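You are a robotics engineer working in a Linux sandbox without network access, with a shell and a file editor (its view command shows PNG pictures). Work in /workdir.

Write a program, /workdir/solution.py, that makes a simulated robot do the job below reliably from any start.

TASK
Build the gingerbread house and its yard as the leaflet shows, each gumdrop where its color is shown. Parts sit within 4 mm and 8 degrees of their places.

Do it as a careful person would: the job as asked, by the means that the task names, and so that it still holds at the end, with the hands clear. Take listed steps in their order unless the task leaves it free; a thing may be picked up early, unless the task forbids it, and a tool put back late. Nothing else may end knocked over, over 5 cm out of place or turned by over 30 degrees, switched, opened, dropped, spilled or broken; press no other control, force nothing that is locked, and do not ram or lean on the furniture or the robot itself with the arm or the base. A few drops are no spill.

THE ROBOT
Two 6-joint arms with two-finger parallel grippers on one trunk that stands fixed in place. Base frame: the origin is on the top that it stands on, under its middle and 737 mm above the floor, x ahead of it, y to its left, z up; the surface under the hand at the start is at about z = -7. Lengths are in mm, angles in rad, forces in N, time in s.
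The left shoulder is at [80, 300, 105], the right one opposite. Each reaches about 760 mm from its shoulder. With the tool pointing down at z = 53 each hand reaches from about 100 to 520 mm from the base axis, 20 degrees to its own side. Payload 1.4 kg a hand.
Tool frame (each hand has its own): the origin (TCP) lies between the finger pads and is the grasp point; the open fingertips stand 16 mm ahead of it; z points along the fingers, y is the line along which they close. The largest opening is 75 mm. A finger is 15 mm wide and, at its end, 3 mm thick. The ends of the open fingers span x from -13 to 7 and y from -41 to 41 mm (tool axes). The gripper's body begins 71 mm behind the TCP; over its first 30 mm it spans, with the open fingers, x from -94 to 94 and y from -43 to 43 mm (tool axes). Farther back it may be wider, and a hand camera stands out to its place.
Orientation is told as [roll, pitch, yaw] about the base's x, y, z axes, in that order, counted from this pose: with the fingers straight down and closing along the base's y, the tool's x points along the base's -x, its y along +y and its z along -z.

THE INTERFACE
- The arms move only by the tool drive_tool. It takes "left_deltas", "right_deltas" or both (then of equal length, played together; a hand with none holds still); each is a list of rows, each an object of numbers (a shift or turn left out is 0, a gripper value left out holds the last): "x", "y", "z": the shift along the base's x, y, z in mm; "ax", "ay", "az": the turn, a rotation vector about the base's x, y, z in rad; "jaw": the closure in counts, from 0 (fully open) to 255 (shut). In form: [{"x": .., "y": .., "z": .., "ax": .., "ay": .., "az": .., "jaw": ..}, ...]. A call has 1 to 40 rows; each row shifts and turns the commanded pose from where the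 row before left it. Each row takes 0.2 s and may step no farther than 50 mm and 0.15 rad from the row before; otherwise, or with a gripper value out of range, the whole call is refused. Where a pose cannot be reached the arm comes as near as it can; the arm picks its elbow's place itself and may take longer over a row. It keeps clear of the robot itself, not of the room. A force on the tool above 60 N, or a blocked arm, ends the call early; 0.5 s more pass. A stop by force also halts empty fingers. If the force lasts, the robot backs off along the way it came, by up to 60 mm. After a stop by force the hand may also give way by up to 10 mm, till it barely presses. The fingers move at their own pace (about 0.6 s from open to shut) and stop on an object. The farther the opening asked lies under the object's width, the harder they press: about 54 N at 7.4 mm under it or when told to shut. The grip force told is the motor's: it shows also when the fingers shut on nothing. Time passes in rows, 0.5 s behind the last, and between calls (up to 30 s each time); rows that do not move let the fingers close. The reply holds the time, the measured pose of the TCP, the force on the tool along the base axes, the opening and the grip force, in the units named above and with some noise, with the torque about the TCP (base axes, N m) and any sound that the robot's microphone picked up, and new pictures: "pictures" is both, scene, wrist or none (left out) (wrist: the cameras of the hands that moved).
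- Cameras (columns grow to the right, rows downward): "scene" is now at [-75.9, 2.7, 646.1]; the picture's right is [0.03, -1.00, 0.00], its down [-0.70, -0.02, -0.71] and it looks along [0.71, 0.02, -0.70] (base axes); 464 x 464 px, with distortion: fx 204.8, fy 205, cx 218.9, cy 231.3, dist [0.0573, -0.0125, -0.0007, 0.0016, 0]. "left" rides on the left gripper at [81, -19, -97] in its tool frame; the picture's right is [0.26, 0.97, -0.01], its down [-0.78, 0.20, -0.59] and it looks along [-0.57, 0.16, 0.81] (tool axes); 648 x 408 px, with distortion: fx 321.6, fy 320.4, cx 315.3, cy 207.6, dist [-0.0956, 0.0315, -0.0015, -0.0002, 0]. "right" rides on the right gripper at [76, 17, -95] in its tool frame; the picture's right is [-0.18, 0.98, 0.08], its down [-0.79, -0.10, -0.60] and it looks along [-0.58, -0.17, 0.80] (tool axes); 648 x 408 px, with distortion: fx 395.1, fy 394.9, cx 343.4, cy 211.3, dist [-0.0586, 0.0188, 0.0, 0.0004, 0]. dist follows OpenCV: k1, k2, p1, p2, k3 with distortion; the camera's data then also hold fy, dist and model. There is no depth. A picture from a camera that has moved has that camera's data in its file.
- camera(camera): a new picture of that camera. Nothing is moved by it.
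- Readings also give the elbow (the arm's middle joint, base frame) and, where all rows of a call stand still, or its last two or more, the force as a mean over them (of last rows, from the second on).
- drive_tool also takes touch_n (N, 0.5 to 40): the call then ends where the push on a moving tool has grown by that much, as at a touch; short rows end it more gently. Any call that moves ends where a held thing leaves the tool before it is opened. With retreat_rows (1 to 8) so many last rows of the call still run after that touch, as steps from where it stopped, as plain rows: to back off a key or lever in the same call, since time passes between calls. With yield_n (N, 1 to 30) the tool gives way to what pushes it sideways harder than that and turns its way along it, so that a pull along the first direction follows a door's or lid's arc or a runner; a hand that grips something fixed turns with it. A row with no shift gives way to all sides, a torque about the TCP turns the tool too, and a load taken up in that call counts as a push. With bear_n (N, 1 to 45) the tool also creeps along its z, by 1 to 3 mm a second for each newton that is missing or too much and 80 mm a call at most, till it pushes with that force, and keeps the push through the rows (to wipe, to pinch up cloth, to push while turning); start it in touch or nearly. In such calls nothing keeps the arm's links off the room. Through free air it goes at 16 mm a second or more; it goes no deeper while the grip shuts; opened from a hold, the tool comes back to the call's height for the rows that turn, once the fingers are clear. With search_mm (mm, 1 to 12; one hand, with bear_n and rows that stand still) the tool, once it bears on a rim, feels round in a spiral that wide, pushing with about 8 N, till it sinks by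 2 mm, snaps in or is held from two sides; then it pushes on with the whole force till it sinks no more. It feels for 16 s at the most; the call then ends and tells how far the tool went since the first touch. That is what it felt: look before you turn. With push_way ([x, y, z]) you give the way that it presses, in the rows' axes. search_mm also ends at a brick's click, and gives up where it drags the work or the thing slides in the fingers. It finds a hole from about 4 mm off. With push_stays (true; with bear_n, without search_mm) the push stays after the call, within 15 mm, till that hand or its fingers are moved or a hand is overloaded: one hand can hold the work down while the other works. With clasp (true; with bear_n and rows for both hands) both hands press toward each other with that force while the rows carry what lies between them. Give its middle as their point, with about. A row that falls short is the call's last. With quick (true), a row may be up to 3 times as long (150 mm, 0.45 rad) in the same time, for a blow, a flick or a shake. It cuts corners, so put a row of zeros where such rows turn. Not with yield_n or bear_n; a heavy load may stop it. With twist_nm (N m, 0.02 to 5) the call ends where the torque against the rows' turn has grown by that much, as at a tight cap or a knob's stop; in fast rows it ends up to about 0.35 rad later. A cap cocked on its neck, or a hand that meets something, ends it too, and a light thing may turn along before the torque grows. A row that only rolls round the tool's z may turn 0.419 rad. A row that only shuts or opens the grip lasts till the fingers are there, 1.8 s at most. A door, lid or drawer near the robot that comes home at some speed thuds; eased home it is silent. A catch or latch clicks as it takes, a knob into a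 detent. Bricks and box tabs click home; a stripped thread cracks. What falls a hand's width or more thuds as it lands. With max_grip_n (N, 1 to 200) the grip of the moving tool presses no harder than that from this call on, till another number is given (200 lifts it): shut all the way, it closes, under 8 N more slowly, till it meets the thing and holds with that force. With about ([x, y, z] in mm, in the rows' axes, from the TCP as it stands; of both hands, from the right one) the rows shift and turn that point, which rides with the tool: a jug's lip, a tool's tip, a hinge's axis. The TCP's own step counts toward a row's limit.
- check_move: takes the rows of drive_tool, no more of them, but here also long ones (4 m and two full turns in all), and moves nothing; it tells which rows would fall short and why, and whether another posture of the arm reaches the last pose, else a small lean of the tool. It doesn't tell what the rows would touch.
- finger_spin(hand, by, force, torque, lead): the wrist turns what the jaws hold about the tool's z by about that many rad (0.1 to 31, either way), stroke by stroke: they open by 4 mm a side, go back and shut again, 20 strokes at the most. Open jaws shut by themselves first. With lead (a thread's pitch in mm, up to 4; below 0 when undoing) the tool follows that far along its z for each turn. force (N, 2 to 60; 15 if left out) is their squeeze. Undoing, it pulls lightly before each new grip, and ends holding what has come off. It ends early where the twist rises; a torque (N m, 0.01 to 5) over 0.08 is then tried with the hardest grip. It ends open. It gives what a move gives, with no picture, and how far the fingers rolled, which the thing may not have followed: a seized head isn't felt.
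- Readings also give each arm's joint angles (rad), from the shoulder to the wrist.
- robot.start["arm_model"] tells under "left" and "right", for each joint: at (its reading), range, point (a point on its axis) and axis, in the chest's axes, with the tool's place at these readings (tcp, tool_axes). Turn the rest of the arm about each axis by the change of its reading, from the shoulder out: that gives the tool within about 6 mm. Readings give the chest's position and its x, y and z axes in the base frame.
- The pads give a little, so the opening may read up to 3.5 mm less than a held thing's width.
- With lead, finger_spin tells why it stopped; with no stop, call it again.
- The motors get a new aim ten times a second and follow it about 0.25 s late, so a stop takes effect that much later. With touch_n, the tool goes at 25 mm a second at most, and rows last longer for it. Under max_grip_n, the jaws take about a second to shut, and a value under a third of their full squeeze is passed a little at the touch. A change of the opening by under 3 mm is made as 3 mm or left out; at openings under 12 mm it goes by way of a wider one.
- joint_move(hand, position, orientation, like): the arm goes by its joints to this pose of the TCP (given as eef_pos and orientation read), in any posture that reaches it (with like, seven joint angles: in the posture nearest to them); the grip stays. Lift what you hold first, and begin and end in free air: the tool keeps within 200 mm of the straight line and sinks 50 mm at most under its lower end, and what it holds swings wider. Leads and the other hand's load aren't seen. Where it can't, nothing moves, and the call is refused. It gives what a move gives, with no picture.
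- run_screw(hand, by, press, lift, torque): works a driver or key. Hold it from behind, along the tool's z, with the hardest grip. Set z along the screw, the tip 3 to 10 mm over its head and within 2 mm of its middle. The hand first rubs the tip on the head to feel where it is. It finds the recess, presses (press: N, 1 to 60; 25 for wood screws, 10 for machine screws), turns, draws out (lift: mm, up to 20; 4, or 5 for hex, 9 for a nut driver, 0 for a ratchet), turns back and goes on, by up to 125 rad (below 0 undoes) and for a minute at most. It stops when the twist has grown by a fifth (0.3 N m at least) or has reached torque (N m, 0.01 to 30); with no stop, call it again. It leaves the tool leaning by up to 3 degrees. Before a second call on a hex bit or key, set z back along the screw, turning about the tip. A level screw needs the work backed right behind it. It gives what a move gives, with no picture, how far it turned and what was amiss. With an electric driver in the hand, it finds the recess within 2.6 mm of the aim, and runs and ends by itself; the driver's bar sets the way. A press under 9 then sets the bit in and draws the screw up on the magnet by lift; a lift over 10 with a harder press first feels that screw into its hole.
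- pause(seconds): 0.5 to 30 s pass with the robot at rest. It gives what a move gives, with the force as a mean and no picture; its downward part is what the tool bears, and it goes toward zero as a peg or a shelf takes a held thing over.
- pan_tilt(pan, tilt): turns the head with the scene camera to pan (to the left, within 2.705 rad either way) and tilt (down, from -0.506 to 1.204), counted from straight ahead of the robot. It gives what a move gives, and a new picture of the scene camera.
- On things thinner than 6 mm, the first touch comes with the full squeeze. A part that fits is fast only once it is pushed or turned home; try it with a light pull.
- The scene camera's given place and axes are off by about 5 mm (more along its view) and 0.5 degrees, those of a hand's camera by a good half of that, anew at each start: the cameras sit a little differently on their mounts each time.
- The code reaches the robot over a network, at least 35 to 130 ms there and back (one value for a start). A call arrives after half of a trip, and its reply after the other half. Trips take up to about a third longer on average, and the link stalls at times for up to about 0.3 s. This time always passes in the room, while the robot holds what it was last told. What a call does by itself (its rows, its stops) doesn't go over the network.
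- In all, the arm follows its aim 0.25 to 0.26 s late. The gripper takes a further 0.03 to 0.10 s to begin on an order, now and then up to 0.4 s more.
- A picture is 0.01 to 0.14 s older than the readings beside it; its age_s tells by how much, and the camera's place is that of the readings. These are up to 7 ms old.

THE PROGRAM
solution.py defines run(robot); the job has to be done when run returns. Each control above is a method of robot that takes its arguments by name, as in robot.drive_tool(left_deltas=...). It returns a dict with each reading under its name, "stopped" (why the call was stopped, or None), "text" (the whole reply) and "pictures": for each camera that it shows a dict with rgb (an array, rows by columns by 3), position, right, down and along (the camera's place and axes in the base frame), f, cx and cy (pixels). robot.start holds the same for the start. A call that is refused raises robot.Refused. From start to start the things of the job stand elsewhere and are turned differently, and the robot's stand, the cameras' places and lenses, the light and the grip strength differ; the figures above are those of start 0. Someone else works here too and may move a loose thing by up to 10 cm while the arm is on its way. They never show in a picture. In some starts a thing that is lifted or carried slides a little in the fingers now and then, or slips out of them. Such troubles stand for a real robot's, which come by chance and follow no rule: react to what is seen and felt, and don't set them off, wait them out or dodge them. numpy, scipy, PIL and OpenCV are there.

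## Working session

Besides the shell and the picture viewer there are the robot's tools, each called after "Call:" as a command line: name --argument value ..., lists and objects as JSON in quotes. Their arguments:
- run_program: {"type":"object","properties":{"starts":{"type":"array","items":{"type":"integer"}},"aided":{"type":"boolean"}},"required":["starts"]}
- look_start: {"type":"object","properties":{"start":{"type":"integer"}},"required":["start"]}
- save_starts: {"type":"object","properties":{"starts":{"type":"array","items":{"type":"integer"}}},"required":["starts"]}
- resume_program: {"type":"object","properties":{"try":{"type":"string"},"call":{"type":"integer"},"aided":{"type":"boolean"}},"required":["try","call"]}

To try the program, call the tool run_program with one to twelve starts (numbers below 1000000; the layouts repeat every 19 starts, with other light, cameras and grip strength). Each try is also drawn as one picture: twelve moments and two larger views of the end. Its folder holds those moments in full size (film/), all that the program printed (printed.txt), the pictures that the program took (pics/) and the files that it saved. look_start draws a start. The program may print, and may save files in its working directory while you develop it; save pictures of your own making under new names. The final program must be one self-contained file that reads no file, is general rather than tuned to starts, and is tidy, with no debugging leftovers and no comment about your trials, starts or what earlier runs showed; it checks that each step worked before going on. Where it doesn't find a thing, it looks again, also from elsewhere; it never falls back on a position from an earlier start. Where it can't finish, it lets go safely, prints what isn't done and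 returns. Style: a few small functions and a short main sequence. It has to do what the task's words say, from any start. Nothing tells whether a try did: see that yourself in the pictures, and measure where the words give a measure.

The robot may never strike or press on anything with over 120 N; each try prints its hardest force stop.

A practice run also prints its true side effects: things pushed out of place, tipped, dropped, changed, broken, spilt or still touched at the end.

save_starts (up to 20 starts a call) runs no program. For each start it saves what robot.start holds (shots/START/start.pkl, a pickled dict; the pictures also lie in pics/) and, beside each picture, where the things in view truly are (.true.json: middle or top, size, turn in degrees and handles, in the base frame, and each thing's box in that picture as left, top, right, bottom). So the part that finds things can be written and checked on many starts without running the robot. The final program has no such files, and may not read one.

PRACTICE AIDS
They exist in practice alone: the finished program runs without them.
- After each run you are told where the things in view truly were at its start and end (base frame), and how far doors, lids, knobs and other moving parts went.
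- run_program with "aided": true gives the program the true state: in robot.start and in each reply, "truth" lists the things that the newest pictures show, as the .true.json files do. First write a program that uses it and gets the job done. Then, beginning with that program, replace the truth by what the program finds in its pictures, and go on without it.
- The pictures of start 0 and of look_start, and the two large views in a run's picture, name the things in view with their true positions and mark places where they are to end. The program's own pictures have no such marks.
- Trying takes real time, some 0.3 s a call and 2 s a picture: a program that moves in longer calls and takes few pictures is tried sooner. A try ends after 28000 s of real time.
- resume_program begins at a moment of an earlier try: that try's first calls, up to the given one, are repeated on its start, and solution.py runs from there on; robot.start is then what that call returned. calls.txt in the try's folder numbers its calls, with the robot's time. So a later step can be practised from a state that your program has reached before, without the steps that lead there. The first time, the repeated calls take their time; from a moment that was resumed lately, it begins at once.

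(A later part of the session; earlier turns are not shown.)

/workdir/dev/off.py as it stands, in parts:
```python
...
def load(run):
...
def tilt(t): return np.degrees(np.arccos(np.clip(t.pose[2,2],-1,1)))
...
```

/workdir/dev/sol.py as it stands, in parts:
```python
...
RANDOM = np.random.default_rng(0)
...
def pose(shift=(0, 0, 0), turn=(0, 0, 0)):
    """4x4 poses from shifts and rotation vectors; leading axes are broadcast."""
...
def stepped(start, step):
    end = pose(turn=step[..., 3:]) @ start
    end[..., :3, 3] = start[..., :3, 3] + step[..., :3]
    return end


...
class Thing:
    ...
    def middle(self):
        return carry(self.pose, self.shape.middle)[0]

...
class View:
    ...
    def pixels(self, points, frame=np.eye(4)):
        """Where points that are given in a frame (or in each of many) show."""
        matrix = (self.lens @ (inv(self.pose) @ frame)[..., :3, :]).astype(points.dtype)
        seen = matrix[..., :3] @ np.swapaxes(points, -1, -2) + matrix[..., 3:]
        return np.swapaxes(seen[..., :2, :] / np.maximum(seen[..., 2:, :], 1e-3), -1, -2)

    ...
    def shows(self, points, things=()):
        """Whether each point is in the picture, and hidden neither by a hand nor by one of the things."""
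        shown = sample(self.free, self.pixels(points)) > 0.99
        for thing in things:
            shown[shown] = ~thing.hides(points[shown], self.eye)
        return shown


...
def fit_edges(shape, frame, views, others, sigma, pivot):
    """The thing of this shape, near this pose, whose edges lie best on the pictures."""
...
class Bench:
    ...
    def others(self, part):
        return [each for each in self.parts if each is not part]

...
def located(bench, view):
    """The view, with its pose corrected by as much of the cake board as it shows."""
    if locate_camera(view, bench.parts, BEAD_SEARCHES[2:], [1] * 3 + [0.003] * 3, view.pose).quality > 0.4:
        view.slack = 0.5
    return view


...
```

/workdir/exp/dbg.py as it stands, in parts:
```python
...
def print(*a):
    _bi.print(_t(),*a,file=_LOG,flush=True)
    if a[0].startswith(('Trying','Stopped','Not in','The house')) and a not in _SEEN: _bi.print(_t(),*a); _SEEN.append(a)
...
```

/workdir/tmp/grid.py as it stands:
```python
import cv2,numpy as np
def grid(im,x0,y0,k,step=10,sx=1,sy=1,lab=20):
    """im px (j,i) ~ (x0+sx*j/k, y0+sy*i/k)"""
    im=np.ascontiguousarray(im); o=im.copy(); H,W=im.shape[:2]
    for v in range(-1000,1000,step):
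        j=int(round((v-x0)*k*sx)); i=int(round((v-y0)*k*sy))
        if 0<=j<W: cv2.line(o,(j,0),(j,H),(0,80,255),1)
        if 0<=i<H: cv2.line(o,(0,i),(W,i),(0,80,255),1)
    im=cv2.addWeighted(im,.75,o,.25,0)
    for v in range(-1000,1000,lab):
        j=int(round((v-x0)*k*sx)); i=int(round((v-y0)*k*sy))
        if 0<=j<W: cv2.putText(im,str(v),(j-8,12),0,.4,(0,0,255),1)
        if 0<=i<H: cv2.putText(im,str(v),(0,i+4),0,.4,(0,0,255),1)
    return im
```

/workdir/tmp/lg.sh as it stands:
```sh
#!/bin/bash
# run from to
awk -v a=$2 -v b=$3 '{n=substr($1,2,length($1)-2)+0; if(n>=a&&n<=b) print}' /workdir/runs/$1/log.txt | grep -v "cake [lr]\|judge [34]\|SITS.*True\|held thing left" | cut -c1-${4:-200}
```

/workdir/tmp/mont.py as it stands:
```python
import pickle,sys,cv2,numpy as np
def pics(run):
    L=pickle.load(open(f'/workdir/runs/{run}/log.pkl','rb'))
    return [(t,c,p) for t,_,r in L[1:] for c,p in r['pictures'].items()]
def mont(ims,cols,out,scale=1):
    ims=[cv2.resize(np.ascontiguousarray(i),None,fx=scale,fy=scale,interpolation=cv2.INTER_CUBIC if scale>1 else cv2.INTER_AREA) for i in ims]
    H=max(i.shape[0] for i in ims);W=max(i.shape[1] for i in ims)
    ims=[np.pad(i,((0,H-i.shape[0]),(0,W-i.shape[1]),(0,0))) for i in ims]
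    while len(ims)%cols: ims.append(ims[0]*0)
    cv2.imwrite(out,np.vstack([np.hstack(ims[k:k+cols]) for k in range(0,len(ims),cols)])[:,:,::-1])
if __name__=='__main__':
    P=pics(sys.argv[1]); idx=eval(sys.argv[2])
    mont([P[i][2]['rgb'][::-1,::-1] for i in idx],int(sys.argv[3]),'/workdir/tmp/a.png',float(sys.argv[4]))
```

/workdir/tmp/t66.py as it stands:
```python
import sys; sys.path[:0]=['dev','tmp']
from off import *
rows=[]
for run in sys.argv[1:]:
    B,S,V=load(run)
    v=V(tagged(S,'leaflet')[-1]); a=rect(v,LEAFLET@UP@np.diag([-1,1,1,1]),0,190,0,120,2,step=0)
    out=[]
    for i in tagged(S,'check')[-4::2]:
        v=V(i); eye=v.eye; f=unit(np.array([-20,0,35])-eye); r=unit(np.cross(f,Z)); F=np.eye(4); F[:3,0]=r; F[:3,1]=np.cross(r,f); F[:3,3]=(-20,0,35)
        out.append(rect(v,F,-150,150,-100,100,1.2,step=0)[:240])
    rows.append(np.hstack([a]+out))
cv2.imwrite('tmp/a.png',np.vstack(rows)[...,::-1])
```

```bash
cd /workdir && export OMP_NUM_THREADS=1 && bash tmp/lg.sh 054_start222 190 300 160 | head -30; echo; bash tmp/lg.sh 054_start301 545 640 160 | head -30; echo; bash tmp/lg.sh 054_start303 575 660 160 | head -30; echo;  bash tmp/lg.sh 054_start303 895 950 160 | head -30; python3 tmp/t66.py 054_start222 054_start301 054_start302 054_start303 054_start305 054_start307
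```

```text
[194]    grip True w5.8 5.1/9.6
[202]    held 2 (-1.2 -0.6 0.5 | 0.0 0.1 0.0) q0.64 m0.31
[206]    held 2 (0.1 -0.0 -0.1 | 0.0 -0.2 0.0) q0.64 m0.16
[230]    lower -1.0,0.1,70.9/-0 0.2,0.7,66.6/1 -0.5,-0.4,61.9/-2 0.2,0.5,56.6/0 -0.6,0.1,52.1/0 0.0,0.1,47.2/0 0.3,0.1,43.9/-1 0.7,-0.0,40.7/-0 -0.0,0.7,36.0/-0
[234]    judge 2 (0.2 0.5 -0.0 | 0.7 0.5 0.1) q0.64 m0.36
[241] INSPECT wall [-41.6 228.8  23.2] moved 1.2 tilt 0 q0.64 m0.53
[241]   PLAN left cost 1.3 to [28.8 38.9  0. ] hold [-0.  -3.6 67.6] tilts 10 10
[248]    judge 1 (-1.1 -1.0 -0.0 | 0.0 -0.0 -0.2) q0.70 m0.50
[254]    grip True w5.8 5.1/9.9
[261]    held 2 (-0.5 -0.2 2.0 | 0.0 0.3 0.0) q0.63 m0.49
[265]    held 2 (0.1 0.0 -0.0 | 0.0 -0.3 0.0) q0.63 m0.26
[286]    lower -0.5,0.4,71.3/1 0.2,-0.2,68.5/0 0.6,0.6,63.7/1 -0.2,-0.4,59.1/-0 -0.4,0.5,54.3/-1 -0.4,0.3,49.5/1 0.4,-0.6,45.5/0 -0.2,-0.2,43.0/0 0.6,-0.2,39.3/
[290]    judge 2 (-0.6 0.9 -0.3 | 1.2 0.4 -0.1) q0.60 m0.30
[297] INSPECT roof [ -52.5 -224.6   10.3] moved 1.1 tilt 0 q0.70 m0.79
[297]   PLAN left cost 1.3 to [28.8 32.6 76. ] hold [ 3.2  3.2 25.9] tilts 30 28

[545]    judge 1 (0.2 0.4 0.0 | -0.0 0.0 0.1) q0.52 m0.42
[551]    grip True w6.0 5.4/9.5
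[560]    held 2 (0.3 0.5 0.6 | -1.1 -0.0 0.0) q0.59 m0.63
[563]    held 2 (0.0 -0.2 -0.3 | -0.2 -0.0 -0.0) q0.67 m0.62
[568]    lower -0.1,0.5,6.5/-0 0.0,0.4,0.9/0 0.1,0.3,0.8/4
[572]    judge 2 (-0.1 0.1 -0.7 | -0.0 -1.1 -0.4) q0.57 m0.61
[572] Trying again: the right arm has no free way.
[592] INSPECT tree [-45.1 350.   26. ] moved 0.5 tilt 0 q0.46 m0.60
[592]   PLAN left cost 0.3 to [ 28.8 100.2   0. ] hold [ 0.   4.5 55.7] tilts 20 20
[599]    judge 1 (-0.1 0.5 0.0 | -0.0 0.0 -0.3) q0.43 m0.53
[607]    grip True w6.0 5.4/14.6
[615]    held 2 (0.2 1.6 1.6 | -0.1 -0.0 -0.0) q0.55 m0.64
[618]    held 2 (0.0 -0.1 -0.2 | -0.2 -0.0 -0.0) q0.61 m0.63
[623]    lower -0.6,0.4,7.2/-0 0.3,0.0,3.7/0 0.2,0.2,0.4/0 0.3,0.1,0.4/1
[627]    judge 2 (1.9 0.8 -0.8 | 0.5 -1.2 3.3) q0.58 m0.64
[634] INSPECT tree [-12.8 357.8  26.1] moved 0.3 tilt 0 q0.48 m0.67
[634]   PLAN left cost 0.2 to [-173.3  -46.3  -20. ] hold [-0.   3.8 46.4] tilts 10 10

[581]    grip True w6.0 5.5/9.6
[589]    held 2 (0.1 -1.3 1.8 | -0.1 -0.0 0.0) q0.53 m0.68
[594]    held 2 (-0.3 -0.3 -1.3 | -0.0 -0.0 -0.0) q0.54 m0.67
[601]    lower -0.2,-0.3,8.6/-0 -0.0,-0.1,4.3/-0 -0.4,0.2,2.0/1
[605]    judge 2 (0.4 0.3 -2.2 | -1.1 -0.3 0.1) q0.57 m0.63
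[605] Trying again: the right arm has no free way.
[625] INSPECT tree [  4.  365.8  27.6] moved 0.9 tilt 0 q0.51 m0.55
[625]   PLAN left cost 0.3 to [ 28.8 100.2   0. ] hold [-0.  -4.5 45.7] tilts 20 20
[632]    judge 1 (1.4 -0.2 -0.0 | 0.0 -0.0 0.8) q0.61 m0.42
[640]    grip True w6.0 5.5/8.4 5.3/13.3
[648]    held 2 (0.3 -4.3 -3.4 | -2.1 0.0 -0.0) q0.54 m0.62
[652]    held 2 (0.1 0.1 -0.3 | -0.0 0.0 -0.0) q0.51 m0.65
[657]    lower 0.2,0.9,6.6/0 -0.5,-0.1,1.3/0 -0.4,-0.2,0.0/3

[900]    held 2 (0.6 -1.0 -0.5 | 0.1 -0.1 -0.0) q0.57 m0.69
[905]    held 2 (0.3 0.1 -0.4 | -0.0 -0.1 0.0) q0.64 m0.74
[911]    lower 0.5,0.6,4.6/0 0.5,0.2,1.2/0 0.2,0.0,-0.2/2
[915]    judge 2 (0.1 -0.3 -0.0 | 0.2 -0.1 -0.0) q0.53 m0.63
[915] Trying again: the left arm has no free way.
[936] INSPECT purple gumdrop [-116.1 -234.7    2.7] moved 1.2 tilt 0 q0.50 m0.54
[936]   PLAN right cost 1.3 to [-84.8 -19.2   0. ] hold [-1.1  1.1 24. ] tilts 0 0
[943]    judge 1 (0.2 0.1 -0.0 | -0.0 -0.0 -0.0) q0.47 m0.65
```

View /workdir/tmp/a.png

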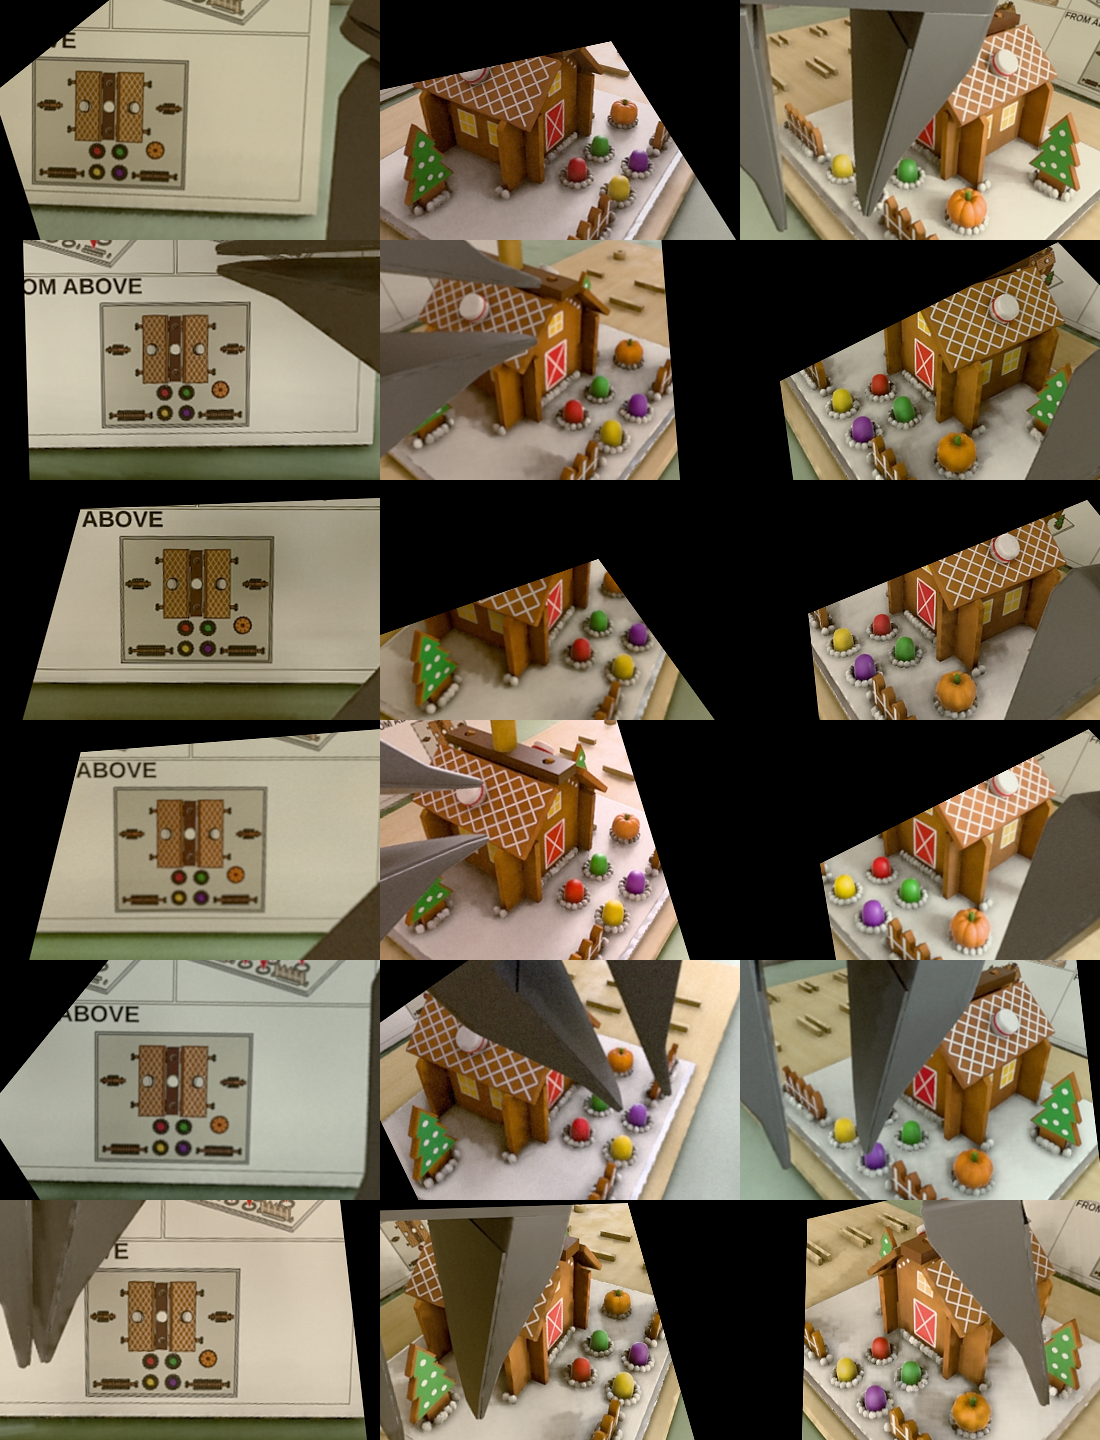

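```bash
cd /workdir && export OMP_NUM_THREADS=1 && grep -n "green" runs/054_start301/log.txt | cut -c1-170; awk '/INSPECT green/{f=1} f{print; n++} n>12{exit}' runs/054_start301/log.txt | cut -c1-200; tail -40 runs/054_start301/log.txt | grep -A1 -B1 "gumdrop" | cut -c1-150; cat tmp/t26.py; cat src/30_cake* | head -50
```

```text
180:[848] INSPECT green gumdrop [ -94.8 -348.7    2.7] moved 0.6 tilt 0 q0.61 m0.81
188:[892]   SITS green gumdrop True [-0.2  0.9  1.1] tilt 0.3 yaw 89.9
241:[1009]   SITS green gumdrop True [-0.4  1.2  1. ] tilt 0.7 yaw 89.9
[848] INSPECT green gumdrop [ -94.8 -348.7    2.7] moved 0.6 tilt 0 q0.61 m0.81
[848]   PLAN right cost 1.7 to [-48.2 -19.2   0. ] hold [-0.6 -1.  24.9] tilts 30 30
[855]    judge 1 (-0.1 -0.1 -0.0 | 0.0 0.0 -0.0) q0.58 m0.70
[867]    grip True w15.6 17.1/0.0 16.2/0.1 15.3/0.6 15.0/3.1
[876]    held 2 (-3.3 1.6 0.2 | 4.2 7.3 0.0) q0.38 m0.10
[882]    held 2 (0.7 -0.4 -0.1 | 0.1 0.2 0.0) q0.36 m0.08
[888]    lower -0.5,0.3,3.6/1 -0.5,0.1,0.7/1 -0.5,0.1,0.6/1
[892]    judge 2 (0.2 0.7 -0.9 | -0.2 -0.2 -0.0) q0.56 m0.40
[892]   SITS green gumdrop True [-0.2  0.9  1.1] tilt 0.3 yaw 89.9
[895] cake r q0.66 (0.7 -0.1 0.0 | 0.0 -0.0 0.1) trim (-0.5 0.2 0.4 | 0.4 0.0 0.5) (-0.3 -1.1 0.0 | -0.3 0.6 -0.0)
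[899] INSPECT yellow gumdrop [  97.7 -414.4    3.8] moved 1.2 tilt 0 q0.68 m0.85
[899]   PLAN right cost 1.2 to [-84.8  19.2   0. ] hold [ 1.4  0.4 24. ] tilts 0 0
[907]    judge 1 (-0.1 0.4 -0.0 | -0.0 -0.0 0.0) q0.46 m0.65
[997]    judge 2 (-0.0 0.3 -0.6 | 0.1 0.0 0.0) q0.63 m0.73
[997]   SITS purple gumdrop True [-0.7  0.1  0.2] tilt 0.2 yaw -59.7
[1000] cake l q0.55 (-0.6 -0.1 -0.0 | -0.0 0.0 -0.1) trim (-0.2 -0.5 -1.1 | 0.2 0.0 0.3) (0.1 -0.8 -0.4 | -0.1 -0.1 -0.1)
--
[1009]    judge 4 (0.1 0.1 -0.4 | -0.0 0.3 0.0) q0.50 m0.41
[1009]   SITS red gumdrop True [ 0.   0.8 -0.6] tilt 0.7 yaw 75.1
[1009]    judge 4 (-0.1 0.3 -0.2 | -0.3 -0.3 0.0) q0.53 m0.61
[1009]   SITS green gumdrop True [-0.4  1.2  1. ] tilt 0.7 yaw 89.9
[1009]    judge 4 (0.2 0.3 -0.0 | -0.1 0.1 0.0) q0.48 m0.44
[1009]   SITS yellow gumdrop True [ 0.7  1.3 -1.1] tilt 0.4 yaw -89.9
[1009]    judge 4 (0.1 0.0 -0.2 | 0.1 -0.1 -0.0) q0.57 m0.67
[1009]   SITS purple gumdrop True [-0.6  0.1 -0. ] tilt 0.2 yaw -59.7
[1010] The house and its yard are built.
import sys; sys.path[:0]=['dev','tmp']
from off import *
show(sys.argv[1],eval(sys.argv[2]),*map(int,sys.argv[3:]))
# ---------------------------------------------------------------- the cake board

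ICING_HALF = (105.8, 125.0)
GABLE_X = (69.3, -11.65)
HOUSE_X = 28.83
RIDGE_AT = np.array([HOUSE_X, 0, 96.1])
TREE_AT, FENCE_AT, PUMPKIN_AT = (HOUSE_X, 100.2), (-88.7, 78.95), (-43.45, -78.9)
GUMDROPS_AT = grid((-48.25, -84.85), (19.25, -19.25))


def groove(x, y, half, count, stop):
    """Beads (x, y, z, radius, half height) of two rows with a stop at each end."""
    spots = np.r_[grid((-6.35, 6.35), np.linspace(-half, half, count)), grid((-2.9, 2.9), (-stop, stop))]
    return np.c_[spots + (x, y), np.tile((3.66, 3.0, 3.97), (len(spots), 1))]


def ring(x, y, radius, count):
    angles = np.arange(count) * 2 * np.pi / count
    return np.c_[x + radius * np.sin(angles), y - radius * np.cos(angles), np.tile((2.3, 2.6, 2.7), (count, 1))]


def bead_heights(beads, points, eye):
    """At what share of its height a bead is met on the way from each point to the eye; 0 if none is."""
    radii = beads[:, [3, 3, 4]]
    start, way = (points[:, None] - beads[:, :3]) / radii, unit((eye - points)[:, None] / radii)
    along = -(start * way).sum(-1)
    inside = 0.98 - (start * start).sum(-1) + along * along
    heights = (along + np.sqrt(abs(inside))) * way[..., 2] * radii[:, 2] / (beads[:, 2] + beads[:, 4])
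    return np.where(inside > 0, heights, 0).max(1).clip(0)


BEADS = ([groove(x, 0, 25.95, 12, 67.4) for x in GABLE_X] + [ring(*PUMPKIN_AT, 12.9, 17)]
         + [ring(x, y, 11.5, 15) for x, y in GUMDROPS_AT]
         + [groove(TREE_AT[0], side * TREE_AT[1], 6.9, 4, 14.35) for side in (1, -1)]
         + [groove(FENCE_AT[0], side * FENCE_AT[1], 21.2, 10, 35.65) for side in (1, -1)])


def bead_patches(eye):
    """For each group of beads: points on the icing, and how bright each looks from the eye."""
    for beads in BEADS:
        low, high = beads.min(0) - 12, beads.max(0) + 12
        points = grid(np.arange(low[0], high[0], 2), np.arange(low[1], high[1], 2), [0])
        gaps = norm(points[:, None, :2] - beads[:, :2], axis=2)
        points, gaps = points[gaps.min(1) < 12], gaps[gaps.min(1) < 12]
        shade = 1 - 0.7 * np.tanh(0.5 * np.exp(-gaps ** 2 / 50).sum(1))
        heights = bead_heights(beads, points, eye)
        yield points, np.where(heights > 0, 0.25 + 0.7 * heights ** 2, shade)


def cake_contour(eye):
```

```bash
cd /workdir && export OMP_NUM_THREADS=1 && python3 tmp/t26.py 054_start301 "[875,876,881,882,891,892]" 5 36 3; sed -n 1,60p dev/off.py; cat src/70_plan* | sed -n 1,60p
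```

```text
import sys,pickle,time
sys.path[:0]=['/workdir/dev','/workdir/tmp']
import sol
from sol import *
from mont import mont
np.set_printoptions(precision=2,suppress=True,linewidth=200)
def offarms(start):
    st=pickle.load(open(f'/workdir/shots/{start}/start.pkl','rb')) if isinstance(start,int) else start
    r=SimpleNamespace(start=st); cp=find_cake(View(st['pictures']['scene']))
    return [Arm(r,s,cp) for s in ('left','right')]
def load(run):
    D=pickle.load(open(f'/workdir/runs/{run}/shots.pkl','rb')); S,st,cal=D[:3]
    B=Bench(SimpleNamespace(start=st))
    for a,(sh,own,sg) in zip(B.arms,cal):
        a.adopt(sh,own); a.sightings=sg; a.reply=dict(a.reply)
    if len(D)>3:
        B.parts=parts_of(D[4])
    B.D=D; B.fixtures += B.arms[0].stand()+B.arms[1].stand()
    def V(i):
        s=S[i]; a=B.arms[s['side']=='right']; o=B.other(a)
        a.robot.camera=lambda camera:{'pictures':{camera:s['picture']}}
        a.reply[a.side+'_opening']=s['opening']; o.reply[o.side+'_opening']=s['oopen']; o.joints=s['ojoints']; o.play=a.play=0
        a.note=lambda r:None; a.joints=s['joints']
        return B.picture(a)
    for a in B.arms: learn_colours(a,[V(i) for i in tagged(S,'cake',a.side)])
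    return B,S,V
def tagged(S,tag,side=None): return [i for i,s in enumerate(S) if s['tag']==tag and side in (None,s['side'])]
from grid import grid as G
def rect(v,F,x0,x1,y0,y1,k,z=0,step=5,lab=10,gam=.7):
    """plane x-y of frame F, y up"""
    xs=np.arange(x0,x1,1/k); ys=np.arange(y1,y0,-1/k)
    P=np.stack(np.broadcast_arrays(xs[None,:],ys[:,None],float(z)),-1)
    px=v.pixels(P.reshape(-1,3),F).reshape(P.shape[:2]+(2,))
    im=cv2.remap(v.rgb,np.float32(px),None,cv2.INTER_CUBIC)
    im=np.uint8(255*(im/255)**gam)
    return G(im,x0,y1,k,step,1,-1,lab) if step else im
UP=np.eye(4)[:,[1,2,0,3]]
NAMES={'gable':GABLE,'wall':WALL,'fence':FENCE,'tree':TREE,'roof':ROOF,'ridge':RIDGE,'chimney':CHIMNEY,'pumpkin':PUMPKIN,'red':GUMDROPS[RED],'yellow':GUMDROPS[YELLOW],'green':GUMDROPS[GREEN],'purple':GUMDROPS[PURPLE]}
def nameof(t): return next(k for k,v in NAMES.items() if v is t.shape)
def truths(S):
    T={}
    for s in S:
        for t in s['truth'] or []: T[(t['name'],tuple(t['centre']))]=t
    return list(T.values())
def draw(v,things,k=1,occl=True,col=(0,255,255)):
    im=cv2.resize(np.uint8(255*(v.rgb/255)**.7),None,fx=k,fy=k,interpolation=cv2.INTER_CUBIC)
    for t in things:
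        p=carry(t.pose,t.shape.contour(carry(inv(t.pose),v.eye)[0])[0])
        p=p[v.shows(p,things if occl else [t])]
        px=np.int32((v.pixels(p)+.5)*k); im[px[:,1],px[:,0]]=col
    return im
def base2world(B):
    a=B.arms[0]; C=inv(pose(a.shared[:3],a.shared[3:6])@a.given_base)
    bs=[inv(x.base@inv(x.shoulder)) for x in B.arms]
    return pose(np.mean([b[:3,3] for b in bs],0),Z*np.mean([np.arctan2(b[1,0],b[0,0]) for b in bs]))
def truething(t,B,dz=0):
    C=base2world(B); k=B.arms[0].per_mm
    name=next(n for n in NAMES if n in t['name'].split()); sh=NAMES[name]
    c=carry(inv(C),[t['centre']])[0]*k+dz*Z; yaw=np.radians(t['yaw'])-twist(C)[5]-(np.pi/2 if name in('gable','wall','fence','tree') else 0)
    return Thing(sh,pose(c,yaw*Z)@turned(X,np.radians(t['tilt']))@pose(-sh.middle))
# ---------------------------------------------------------------- planning how to hold a part

# Points of a finger's pad in the tool's frame, the share by which the fingers open, and a cost for holding a part so.
PADS = np.array([(-3, 0, 5, 1, 0), (-2, 0, 9, 1, 0.1), (-1.5, 0, 12, 1, 0.3), (-1.5, 0, 14, 1, 0.7), (2.5, 0, 13.5, 1, 0.8),
                 (-6.5, 0, 13.5, 1, 0.8), (-1.5, 0, 14, 0.6, 1.1), (3.5, 0, 14.5, 0.6, 1.5), (-7, 0, 14.5, 0.6, 1.5)])
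BACKED_OFF = pose(np.outer((0, 12, 24, 32, 40), -Z))


class Holds:
    """All the ways in which the fingers can hold one kind of part.

    A pinch is: its point, the way across the part (degrees about z, from x, and out of level),
    the width there, how much wider the fingers may open, and a cost. The entry is the depth of the part's seat."""

    def __init__(self, symmetry, force, entry, pinches):
        self.symmetries, self.force, self.entry = turned(Z, np.arange(symmetry) * 2 * np.pi / symmetry), force, entry
        flips = (-90, 90) if symmetry == 2 else [90]
        pinch, pad, flip, tilt = np.int32(grid(range(len(pinches)), range(len(PADS)), flips, range(-180, 180, 10))).T
        pinches, pads = np.array(pinches, float)[pinch], PADS[pad]
        across, slant, self.widths, wider, costs = pinches.T[3:]
        turns = turned(Z, np.radians(across + flip)) @ turned(X, np.radians(slant)) @ turned(Y, np.radians(tilt))
        self.tools = pose(pinches[:, :3]) @ turns @ FINGERS_DOWN @ pose(-pads[:, :3])
        self.openings, self.costs = self.widths + wider * pads[:, 3], costs + pads[:, 4]


def faces(*points):
    return [(0, y, z, 0, 0, 6, 11, y / 60) for y, z in points]


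def top_and_bottom(height, x=0, slant=90):
    return [(x, 0, height / 2, 0, side * slant, height, 8, 8.5 - slant / 20) for side in (1, -1)]


HOLDS = {GABLE: Holds(2, 13, 8, faces((0, 88), (20, 76), (53, 50)) + [(0, 53.15, 46, 90, 0, 21.1, 4, 4)]),
         WALL: Holds(2, 13, 72, faces((0, 56), (15, 56)) + [(0, 51.05, 22, 90, 0, 13.5, 4, 4)] + top_and_bottom(63.6)),
         FENCE: Holds(2, 13, 8, faces((0, 20), (13.65, 20)) + [(0, 0, 18, 90, 0, 63.6, 8, 4)] + top_and_bottom(30.8)),
         TREE: Holds(2, 13, 8, faces((0, 52), (0, 42)) + [(0, 0, 33, 90, 0, 32.6, 10, 4)]),
         ROOF: Holds(2, 6, 7, [(0, 0, 13, across, 0, 18.2, 11, 0) for across in range(0, 180, 15)] + [(0, 0, 3, 90, 0, 53.8, 10, 8)]),
         RIDGE: Holds(2, 9, 11, [(x, 0, 6, 90, 0, 21, 10, x / 60) for x in (0, 20)] + top_and_bottom(8.7, 20)),
         CHIMNEY: Holds(24, 3, 13, [(0, 0, z, 0, 0, 18.7, 11, 0) for z in (24, 30)]),
         PUMPKIN: Holds(24, 2.5, 5, [(0, 0, 10.5, 0, slant, 28, 10, abs(slant) / 12) for slant in (0, -15, 15)]),
         **dict.fromkeys(GUMDROPS.values(), Holds(24, 2, 5, [(0, 0, 10, 0, 0, 15.5, 10, 0)] + top_and_bottom(18.5, slant=74)))}


def backed_off(arm, tool):
    """The pose from which the hand comes in to a hold; it lies nearer where the arm is at its limits."""
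    poses = tool @ BACKED_OFF
    return poses[2 + (arm.reach(poses[3:])[1] > 0.03).sum()]


class Site:
    """What it costs one arm to take hold of a part, or to let go of it, at one pose, with fingers so much askew."""

    def __init__(self, bench, arm, part, frame, askew):
        other = bench.other(arm)
        self.arm, self.holds, self.things = arm, HOLDS[part.shape], bench.scenery(part) + [other.as_thing(other.parked)]
        self.frames, lifts = frame @ self.holds.symmetries, pose(np.outer(np.arange(25, 121, 5), Z))
        self.lift = lifts[clearance(self.things, carry(lifts @ frame, part.shape.skin[:300, :3]), 0, 10).argmax()]
        base = carry(frame, part.shape.edges[:, :3])[:, 2].min()
        if base < ground(frame[:3, 3]) + 6:
```

View /workdir/tmp/a.png

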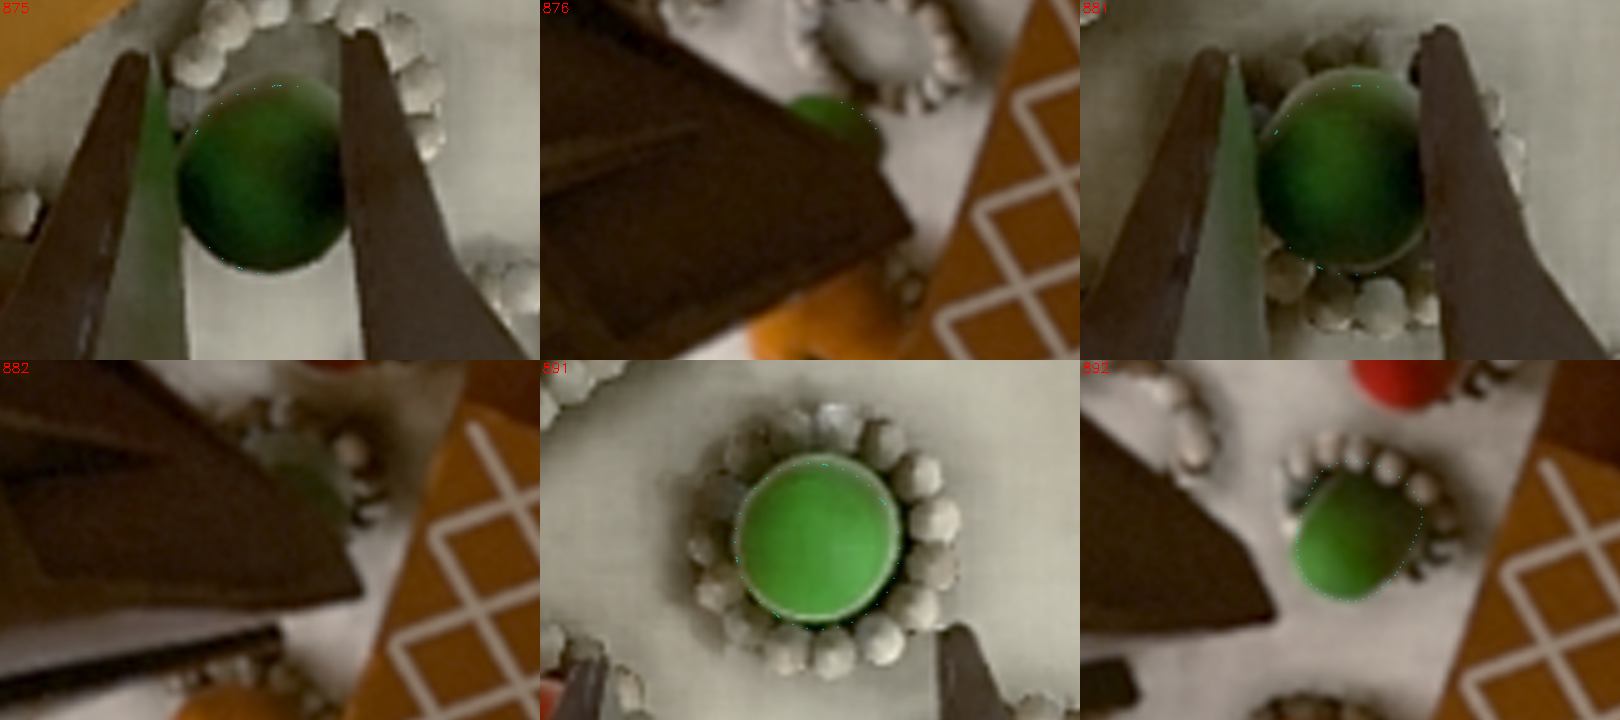

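```bash
cd /workdir && export OMP_NUM_THREADS=1 && cat src/40_fit* src/45_find* && sed -n 60,100p dev/off.py
```

```text
# ---------------------------------------------------------------- fitting shapes to pictures

ACROSS = np.arange(-10, 10.1, 0.5)
# Ever finer searches for the beads: reach and stride in pixels.
BEAD_SEARCHES = ((60, 3), (16, 2), (5, 1))


def edge_evidence(view, points, tangents, outward=None, colours=None):
    """How much of an edge the picture has at each step along a contour's normals.

    Where the outward direction is known, an edge counts more if it has the right colour inside."""
    pixels = view.pixels(points)
    along = unit(view.pixels(points + 0.1 * tangents) - pixels)
    normals = along[:, ::-1] * (1, -1)
    if outward is not None:
        normals[((view.pixels(points + 0.1 * outward) - pixels) * normals).sum(1) < 0] *= -1
    lines = pixels[:, None] + ACROSS[:, None] * normals[:, None]
    change = np.gradient(sum(sample(view.log, lines + k * along[:, None]) for k in (-1, 0, 1)) / 3, 0.5, axis=1)
    rise = np.sqrt((change ** 2).mean(2))
    peak = (rise >= np.roll(rise, 1, 1)) & (rise >= np.roll(rise, -1, 1)) & (abs(ACROSS) < ACROSS[-1])
    evidence = peak * (rise / (rise + 0.03)) ** 2
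    for colour in set(colours[outward.any(1)]) if outward is not None else ():
        rows = outward.any(1) & (colours == colour)
        inside = sample(view.colours[colour], lines[rows] - 2 * normals[rows, None])
        evidence[rows] *= change[rows].sum(2) < 0 if colour in (PIPING, WHITE) else 0.4 + 0.6 * inside
    return view, points, normals, (2 * evidence + np.roll(evidence, 1, 1) + np.roll(evidence, -1, 1)) / 4


def align(edges, pivot, sigma, spreads, slacks=(1e-3,), before=None):
    """The small motion that lays contours on the pictures' edges; with an earlier one, it is about +- sigma.

    Besides, each picture may lie off by about so many pixels of slack."""
    slopes = np.vstack([np.einsum("nai,na->ni", view.slopes(points, pivot), normals) for view, points, normals, _ in edges])
    slopes, sigma = np.c_[slopes, block_diag(*[edge[2] for edge in edges])], np.r_[sigma, np.repeat(slacks, 2)]
    evidence, moved = np.vstack([edge[3] for edge in edges]), before.moved if before else 0 * sigma
    done = moved * (np.arange(len(sigma)) < 6)
    for spread in np.repeat(spreads, 4):
        pull = evidence * np.exp(-0.5 * ((ACROSS - (slopes @ (moved - done))[:, None]) / spread) ** 2) / spread + 1e-12
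        moved, information = solve(slopes, pull @ ACROSS / pull.sum(1) + slopes @ done, pull.sum(1) / 15, sigma)
    return SimpleNamespace(motion=pivot @ pose(*np.split(moved[:6] - done[:6], 2)) @ inv(pivot), moved=moved,
                           information=information[:6, :6], quality=pull.sum() / (len(pull) + 10))


def match_beads(view, things, reach, stride):
    """For each group of beads in sight: its middle, its weight and its agreement at shifts in the picture."""
    grey = cv2.GaussianBlur(view.log.mean(2), (0, 0), 0.7 * stride)
    shifts = grid(*[np.arange(-reach, reach + 1, stride)] * 2)
    found = []
    for points, brightness in bead_patches(view.eye):
        shown = view.shows(points, things)
        if shown.sum() >= 120:
            seen = sample(grey, view.pixels(points[shown])[:, None] + shifts)
            seen -= seen.mean(0)
            agreement = unit(brightness[shown] - brightness[shown].mean()) @ seen
            agreement /= np.sqrt((seen ** 2).sum(0) + len(seen) * 0.03 ** 2)
            found.append((points[shown].mean(0), min(1, shown.sum() / 400), agreement))
    return (shifts, *map(np.array, zip(*found))) if found else None


def shift_camera(view, middles, shifts, weights, sigma, pivot):
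    """Move the view's camera so that most of the middles show shifted as told."""
    slopes, trust = view.slopes(middles, pivot), weights
    for _ in range(6):
        step = solve(slopes.reshape(-1, 6), shifts.ravel(), 2 * trust.repeat(2), sigma)[0]
        trust = weights / (1 + ((slopes @ step - shifts) ** 2).sum(1) / 4)
    view.pose = pivot @ inv(pivot @ pose(step[:3], step[3:])) @ view.pose


def locate_camera(view, things, searches, sigma, pivot):
    """Correct the view's pose by the beads that it shows, by about +- sigma in the pivot's frame."""
    for reach, stride in searches:
        matches = match_beads(view, things, reach, stride)
        if matches:
            shifts, middles, weights, agreement = matches
            if reach > 30:
                side = 2 * reach // stride + 1
                near = [cv2.dilate(row.reshape(side, side), np.ones((3, 3))).ravel() for row in agreement]
                agreement[:] = weights @ (near + 0.3 * agreement) / weights.sum()
            shift_camera(view, middles, shifts[agreement.argmax(1)], weights * agreement.max(1).clip(0) ** 2, sigma, pivot)
    for spreads in ((2, 1.4, 1), (1, 0.8)):
        points, tangents = cake_contour(view.eye)
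        shown = view.shows(points, things)
        fit = align([edge_evidence(view, points[shown], tangents[shown])], pivot, sigma, spreads)
        view.pose = inv(fit.motion) @ view.pose
    return fit


# ---------------------------------------------------------------- finding parts

# How far a fit may shift and turn a part that rests on a top, lies anyhow, or has just been let go.
RESTING, LOOSE, SETTLED = (5, 5, 2, 0.006, 0.006, 0.15), (5, 5, 5, 0.15, 0.15, 0.15), (2, 2, 2, 0.05, 0.05, 0.05)
SPREADS = ((5, 3, 2), (2, 1.4), (1, 0.8))


def ground(points):
    """The height of the top that lies under each point."""
    heights = np.full(points.shape[:-1], TABLE_Z)
    for low, high in FIXTURES[1:3]:
        heights[((points > low) & (points < high))[..., :2].all(-1)] = high[2]
    return heights


def outline(view, thing, others):
    """Points, tangents, outward vectors and colours of those edges of a thing that show in a view."""
    points, tangents, outward, colours = thing.shape.contour(carry(inv(thing.pose), view.eye)[0])
    points, turn = carry(thing.pose, points), thing.pose[:3, :3].T
    shown = view.shows(points, [thing, *others])
    return points[shown], tangents[shown] @ turn, outward[shown] @ turn, colours[shown]


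def cake_shift(view, things, starts):
    """How the cake board and what stands on it have slid: the best of the fits that begin at these shifts."""
    def slid(shift):
        for spreads in SPREADS:
            edges = edge_evidence(view, carry(shift, points), tangents @ shift[:3, :3].T)
            fit = align([edges], np.eye(4), (8, 8, 0.5, 0.002, 0.002, 0.06), spreads)
            shift = fit.motion @ shift
        return fit.quality, twist(shift) * (1, 1, 0, 0, 0, 1)

    lines = np.hstack(cake_contour(view.eye))
    lines = [lines[view.shows(lines[:, :3], things)]]
    lines += [np.hstack(outline(view, thing, things)[:2])[::3] for thing in things if ground(thing.middle) == 0]
    points, tangents = np.hsplit(np.vstack(lines), 2)
    return max(map(slid, starts), key=lambda found: found[0])


def fit_edges(shape, frame, views, others, sigma, pivot):
    """The thing of this shape, near this pose, whose edges lie best on the pictures."""
    thing = Thing(shape, frame)
    for spreads in SPREADS:
        edges = [edge_evidence(view, *outline(view, thing, others)) for view in views]
        thing.fit = align(edges, pivot, sigma, spreads, [view.slack for view in views], thing.fit)
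        thing.pose = thing.fit.motion @ thing.pose
    return thing


class Search:
    """A search for one shape by its colours, in those parts of the views that other things don't explain."""

    def __init__(self, shape, views, others):
        self.shape, self.views, self.others = shape, views, others
        colours, self.layers = np.unique(shape.skin[:, 7], return_inverse=True)
        masks = [view.unexplained(others) for view in views]
        self.clues = [np.vstack([(view.colours[colour] - 0.501) * mask for colour in colours])
                      for view, mask in zip(views, masks)]

    def clues_at(self, index, pixels, layers):
        height = len(self.views[index].free)
        return sample(self.clues[index], np.stack([pixels[..., 0], pixels[..., 1].clip(0, height - 1) + height * layers], -1))

    def rate(self, frames, count):
        """For each pose: the area that speaks for it less the area against it, and the area that is seen."""
        skin, areas = np.float32(self.shape.skin[:count]), np.zeros((2, len(frames)))
        middles = carry(frames, self.shape.middle)[:, 0]
        for index, view in enumerate(self.views):
            ways = unit(view.eye - middles)
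            near = (ways @ view.pose[:3, 2] < -0.55) & (norm(view.eye - middles, axis=1) < 520)
            weights = (np.einsum("ni,nij->nj", ways[near], frames[near, :3, :3]) @ skin[:, 3:6].T).clip(0) * skin[:, 6]
            clues = self.clues_at(index, view.pixels(skin[:, :3], frames[near]), self.layers[:count])
            areas[:, near] += (weights * clues).sum(1), (weights * (clues != 0)).sum(1)
        return areas * len(self.shape.skin) / len(skin)

    def guesses(self, low, high, loose, count=5000):
        """Poses that put the shape where its colours show within or under a box."""
        low = np.append(low[:2], TABLE_Z)
        spots = RANDOM.uniform(low, high, (int(np.prod(np.subtract(high, low)) / 250) + 2000, 3)).astype(np.float32)
        heights = spots[:, 2] - ground(spots)
        borne = heights < self.shape.high[2] + 10
        if loose:
            length = min(max(self.shape.high - self.shape.low), 50)
            borne |= np.minimum(heights, clearance(self.others, spots[:, None], 0, 60)) < length
        spots = spots[borne & (heights > 0)]
        anchors = RANDOM.choice(len(self.layers), len(spots), p=self.shape.skin[:, 6] / self.shape.skin[:, 6].sum())
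        votes = sum(self.clues_at(i, view.pixels(spots), self.layers[anchors]) for i, view in enumerate(self.views))
        votes = np.float64(votes).clip(1e-4, 2) ** 2
        chosen = RANDOM.choice(len(spots), count, p=votes / votes.sum())
        frames = turned(Z, RANDOM.uniform(0, 2 * np.pi, count)) @ RANDOM.choice(self.shape.stances, count)
        frames = pose(turn=RANDOM.normal(0, 1, (count, 3)) * RANDOM.choice((0.2, 1.5), (count, 1)) * loose) @ frames
        shifts = spots[chosen] - carry(frames, self.shape.skin[anchors[chosen], None, :3])[:, 0]
        if not loose:
            shifts[:, 2] = ground(shifts) + RANDOM.choice((0, 8.5), count)
        return pose(shifts) @ frames

    def climb(self, frames, loose, sizes, points):
        """The poses, bettered by ever smaller random steps about the shape's middle."""
        centre, rows = pose(self.shape.middle), np.arange(len(frames))
        for size in np.geomspace(*sizes):
            steps = RANDOM.normal(0, size, (len(frames), 16, 6)) * (RANDOM.random((len(frames), 16, 6)) < 0.6)
            steps *= (1, 1, 0.4, loose, loose, 1)
            steps[..., 3:] /= norm(self.shape.high - self.shape.middle)
            steps[:, 0] = 0
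            tried = stepped(frames[:, None] @ centre, steps) @ inv(centre)
            frames = tried[rows, self.rate(tried.reshape(-1, 4, 4), points)[0].reshape(len(rows), -1).argmax(1)]
        return frames

    def best(self, frames, count, points):
        """So many of the best poses that differ clearly from each other."""
        balance, seen = self.rate(frames, points)
        frames, chosen = frames[np.argsort(-balance / np.sqrt(seen + 1))], []
        marks = np.c_[carry(frames, self.shape.middle)[:, 0] / norm(self.shape.high - self.shape.middle), frames[:, :3, 2]]
        while len(frames) and len(chosen) < count:
            chosen.append(frames[0])
            apart = norm(marks - marks[0], axis=1) > 0.3
            frames, marks = frames[apart], marks[apart]
        return np.array(chosen)

    def rests(self, frame):
        """Whether the shape, at this pose, neither floats nor is sunk in the ground."""
        skin = carry(frame, self.shape.skin[:400, :3])
        return -6 < min((skin[:, 2] - ground(skin)).min(), clearance(self.others, skin, 0) + 8) < 13

    def judge(self, frame, sigma, pads=None):
        """The thing that is fitted from this pose on, with measures of how well it fits; it may hang between pads."""
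        middle = carry(frame, self.shape.middle)
        views = sorted(self.views, key=lambda view: norm(view.eye - middle)
                       / (0.1 + view.shows(carry(frame, self.shape.skin[:40, :3]), self.others).mean()))
        thing = fit_edges(self.shape, frame, views[:4], self.others, sigma, pose(middle[0]) if pads is None else pads)
        (balance,), (seen,) = self.rate(thing.pose[None], 600)
        quality = thing.fit.quality - (pads is None and not self.rests(thing.pose))
        thing.match = balance / (0.5 * seen + 0.03 * self.shape.skin[:, 6].sum())
        thing.merit = quality + 0.4 * thing.match
        thing.sure = quality + 0.2 * thing.match > 0.42 and thing.match > 0.05
        thing.likely = quality + 0.25 * thing.match > 0.33
        thing.recognised = thing.likely and (thing.match > 0.05 or quality > 0.45)
        return thing

    def polish(self, thing):
        """The best among a fit and those that begin farther along the thing's length."""
        along = np.eye(3)[(self.shape.high - self.shape.low).argmax()]
        fits = [self.judge(thing.pose @ pose(shift * along), RESTING) for shift in (-13, -6, 6, 13)]
        best = max(fits, key=lambda each: each.merit)
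        return best if best.merit > thing.merit + 0.01 and norm(best.middle - thing.middle) > 2 else thing

    def within(self, low, high, loose=False):
        """The thing that fits best within a box: in one of its stances or, if loose, in any pose."""
        points = int(1.5 * len(self.shape.skin) ** 0.5)
        frames = self.climb(self.best(self.guesses(low, high, loose), 30, points // 2), loose, (9, 3, 7), points)
        frames = self.climb(self.best(frames, 6, 4 * points), loose, (5, 0.7, 12), 4 * points)
        fits = [self.judge(frame, LOOSE if loose else RESTING) for frame in self.best(frames, 4, 400)]
        return max(fits, key=lambda thing: thing.merit)


    return Thing(sh,pose(c,yaw*Z)@turned(X,np.radians(t['tilt']))@pose(-sh.middle))
def truethings(B,S):
    T=[t for t in truths(S) if any(n in t['name'].split() for n in NAMES)]
    dz=WOOD_Z-np.median([truething(t,B).pose[2,3] for t in T if t['size'][1]<7])
    return [truething(t,B,dz) for t in T]
PAL={GINGER:(150,80,20),WHITE:(255,255,255),RED:(255,0,0),YELLOW:(255,255,0),GREEN:(0,255,0),PURPLE:(200,0,255),ORANGE:(255,140,0),CHOCOLATE:(0,80,255),WAFER:(255,150,200)}
def classes(v):
    ks=[RED,GREEN,PURPLE,YELLOW,ORANGE,WAFER,WHITE,CHOCOLATE,GINGER]; M=np.stack([v.colours[k] for k in ks]); 
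    return np.uint8(np.array([PAL[k] for k in ks])[M.argmax(0)]*(M.max(0)*v.free)[...,None])

def tilt(t): return np.degrees(np.arccos(np.clip(t.pose[2,2],-1,1)))
def report(found,T):
    near=lambda t:min([x for x in T if x.shape is t.shape],key=lambda x:norm(x.middle-t.middle),default=t)
    A=np.array([t.middle for t in found]); D=np.array([near(t).middle-t.middle for t in found]); k=norm(D,axis=1)<25
    M=np.c_[np.ones(len(A)),A[:,1]]; D=D-M@np.linalg.lstsq(M[k],D[k],rcond=None)[0]; out=[]
    for t,d in zip(found,norm(D,axis=1)):
        tt=near(t); bad=d>4.5 or abs(tilt(t)-tilt(tt))>10
        out.append(f"{'**' if bad else ''}{nameof(t)} d{d:.0f} q{t.fit.quality:.2f} m{t.match:.2f}"+(f" t{tilt(t):.0f}/{tilt(tt):.0f}" if tilt(t)>3 or tilt(tt)>3 else ''))
    return out
def crops(vs,p,n=4,r=45,k=2,things=()):
    out=[]
    for v in sorted([v for v in vs if v.shows(np.array([p],float))[0]],key=lambda v:norm(v.eye-p))[:n]:
        c=v.pixels(np.array([p],float))[0]
        out+=[cv2.getRectSubPix(draw(v,things,k),(2*r*k,2*r*k),tuple(map(float,c*k))),cv2.resize(cv2.getRectSubPix(classes(v),(2*r,2*r),tuple(map(float,c))),None,fx=k,fy=k)]
    return out+[np.zeros((2*r*k,2*r*k,3),np.uint8)]*(2*n-len(out))

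def parts_of(L): return [Thing(next(k for k in KIT if k.name==n),p) for n,p in L]
def allviews(B,S,V,tags=('survey','inspect')):
    vs=[]
    for i,s in enumerate(S):
        if s['tag'].startswith(tags): vs.append(V(i)); vs[-1].tag=s['tag']; vs[-1].index=i
    return vs
RUNS=[f'015_start{i}' for i in (39,40,42,43)]+[f'016_start{i}' for i in (45,48,49,50,51,52,53,54,56)]
OLD=[f'013_start{i}' for i in (0,22,6,9,36,8)]
def show(run,calls,k=1,r=110,cols=4,name='tmp/a.png'):
    B,S,V=load(run); out=[]
    for i,s in enumerate(S):
        if s['call'] in calls:
            v=V(i); v.pose=s['pose']; T=parts_of([s['found']] if 'found' in s else s['parts'])
            if r and 'found' in s:
                c=v.pixels(T[0].middle[None])[0]; out.append(cv2.getRectSubPix(draw(v,T,k),(3*r*k,2*r*k),tuple(map(float,c*k))))
```

```bash
cd /workdir && export OMP_NUM_THREADS=1 && cat > tmp/t70.py <<'E'
import sys; sys.path[:0]=['dev','tmp']
from off import *
run=sys.argv[1]
B,S,V=load(run)
names=['red gumdrop','green gumdrop','yellow gumdrop','purple gumdrop','pumpkin']
rows=[]
for name in names:
    part=[p for p in B.parts if name in p.shape.name][0]
    last=max(i for i,s in enumerate(S) if s['tag']=='put '+part.shape.name)
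    ids=[last-1,last]+list(range(len(S)-5,len(S)))
    vs=[]
    for i in ids:
        v=V(i); located(B,v); vs.append(v)
    vs=[v for v in vs if v.shows(part.middle[None],B.others(part))[0]]
    out=[]
    for k in range(12):
        st=stepped(part.pose@pose(part.shape.middle),np.r_[0,0,0,RANDOM.normal(0,.08,2),0])@pose(-part.shape.middle)
        t=fit_edges(part.shape,st,vs,B.others(part),(3,3,3,.3,.3,.01),pose(part.middle))
        out.append((t.fit.quality,tilt(t),*np.degrees(t.pose[:2,2]),t.middle[2]))
    out.sort(reverse=True); print(name,len(vs),np.array(out[:3]).tolist().__repr__()[:0],*[np.round(o,2) for o in out[:3]])
    if len(sys.argv)>2 and sys.argv[2] in name:
        for v in vs:
            c=v.pixels(part.middle[None])[0]; up=v.pixels(part.middle[None]+5*Z)[0]-c
            ang=np.degrees(np.arctan2(up[0],-up[1])); k=norm(v.eye-part.middle)/30
            M=cv2.getRotationMatrix2D(tuple(map(float,c)),ang,k); M[:,2]+=(200,200)-c
            rows.append(cv2.warpAffine(np.uint8(255*(v.rgb/255)**.7),M,(400,400),flags=cv2.INTER_CUBIC))
if rows:
    rows+=[rows[0]*0]*(-len(rows)%4)
    cv2.imwrite('tmp/a.png',np.vstack([np.hstack(rows[i:i+4]) for i in range(0,len(rows),4)])[...,::-1])
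E
ls runs/054_start301; python3 tmp/t70.py 054_start301 green
```

```text
calls.txt
film
film.png
log.txt
pics
printed.txt
shots.pkl
solution.py
red gumdrop 5  [0.55 6.   5.54 2.28 8.34] [0.55 6.55 5.62 3.35 8.33] [0.55 6.01 5.33 2.75 8.32]
green gumdrop 6  [ 0.64 11.79 -4.79 10.68  9.96] [ 0.64 13.05 -3.33 12.5   9.99] [ 0.63 13.11 -4.62 12.15 10.  ]
yellow gumdrop 4  [ 0.6   3.38  2.97 -1.62  7.83] [ 0.6   7.41 -0.86 -7.34  8.03] [ 0.6   2.14  2.12 -0.32  7.89]
purple gumdrop 6  [ 0.61  0.89 -0.31 -0.83  8.95] [ 0.6   1.37  0.53 -1.26  8.91] [ 0.6   8.97 -1.95  8.72  9.09]
pumpkin 6  [ 0.46  2.3  -1.79 -1.46 12.08] [ 0.46  2.12 -1.43 -1.56 12.17] [ 0.46  2.12 -1.55 -1.45 12.14]
```

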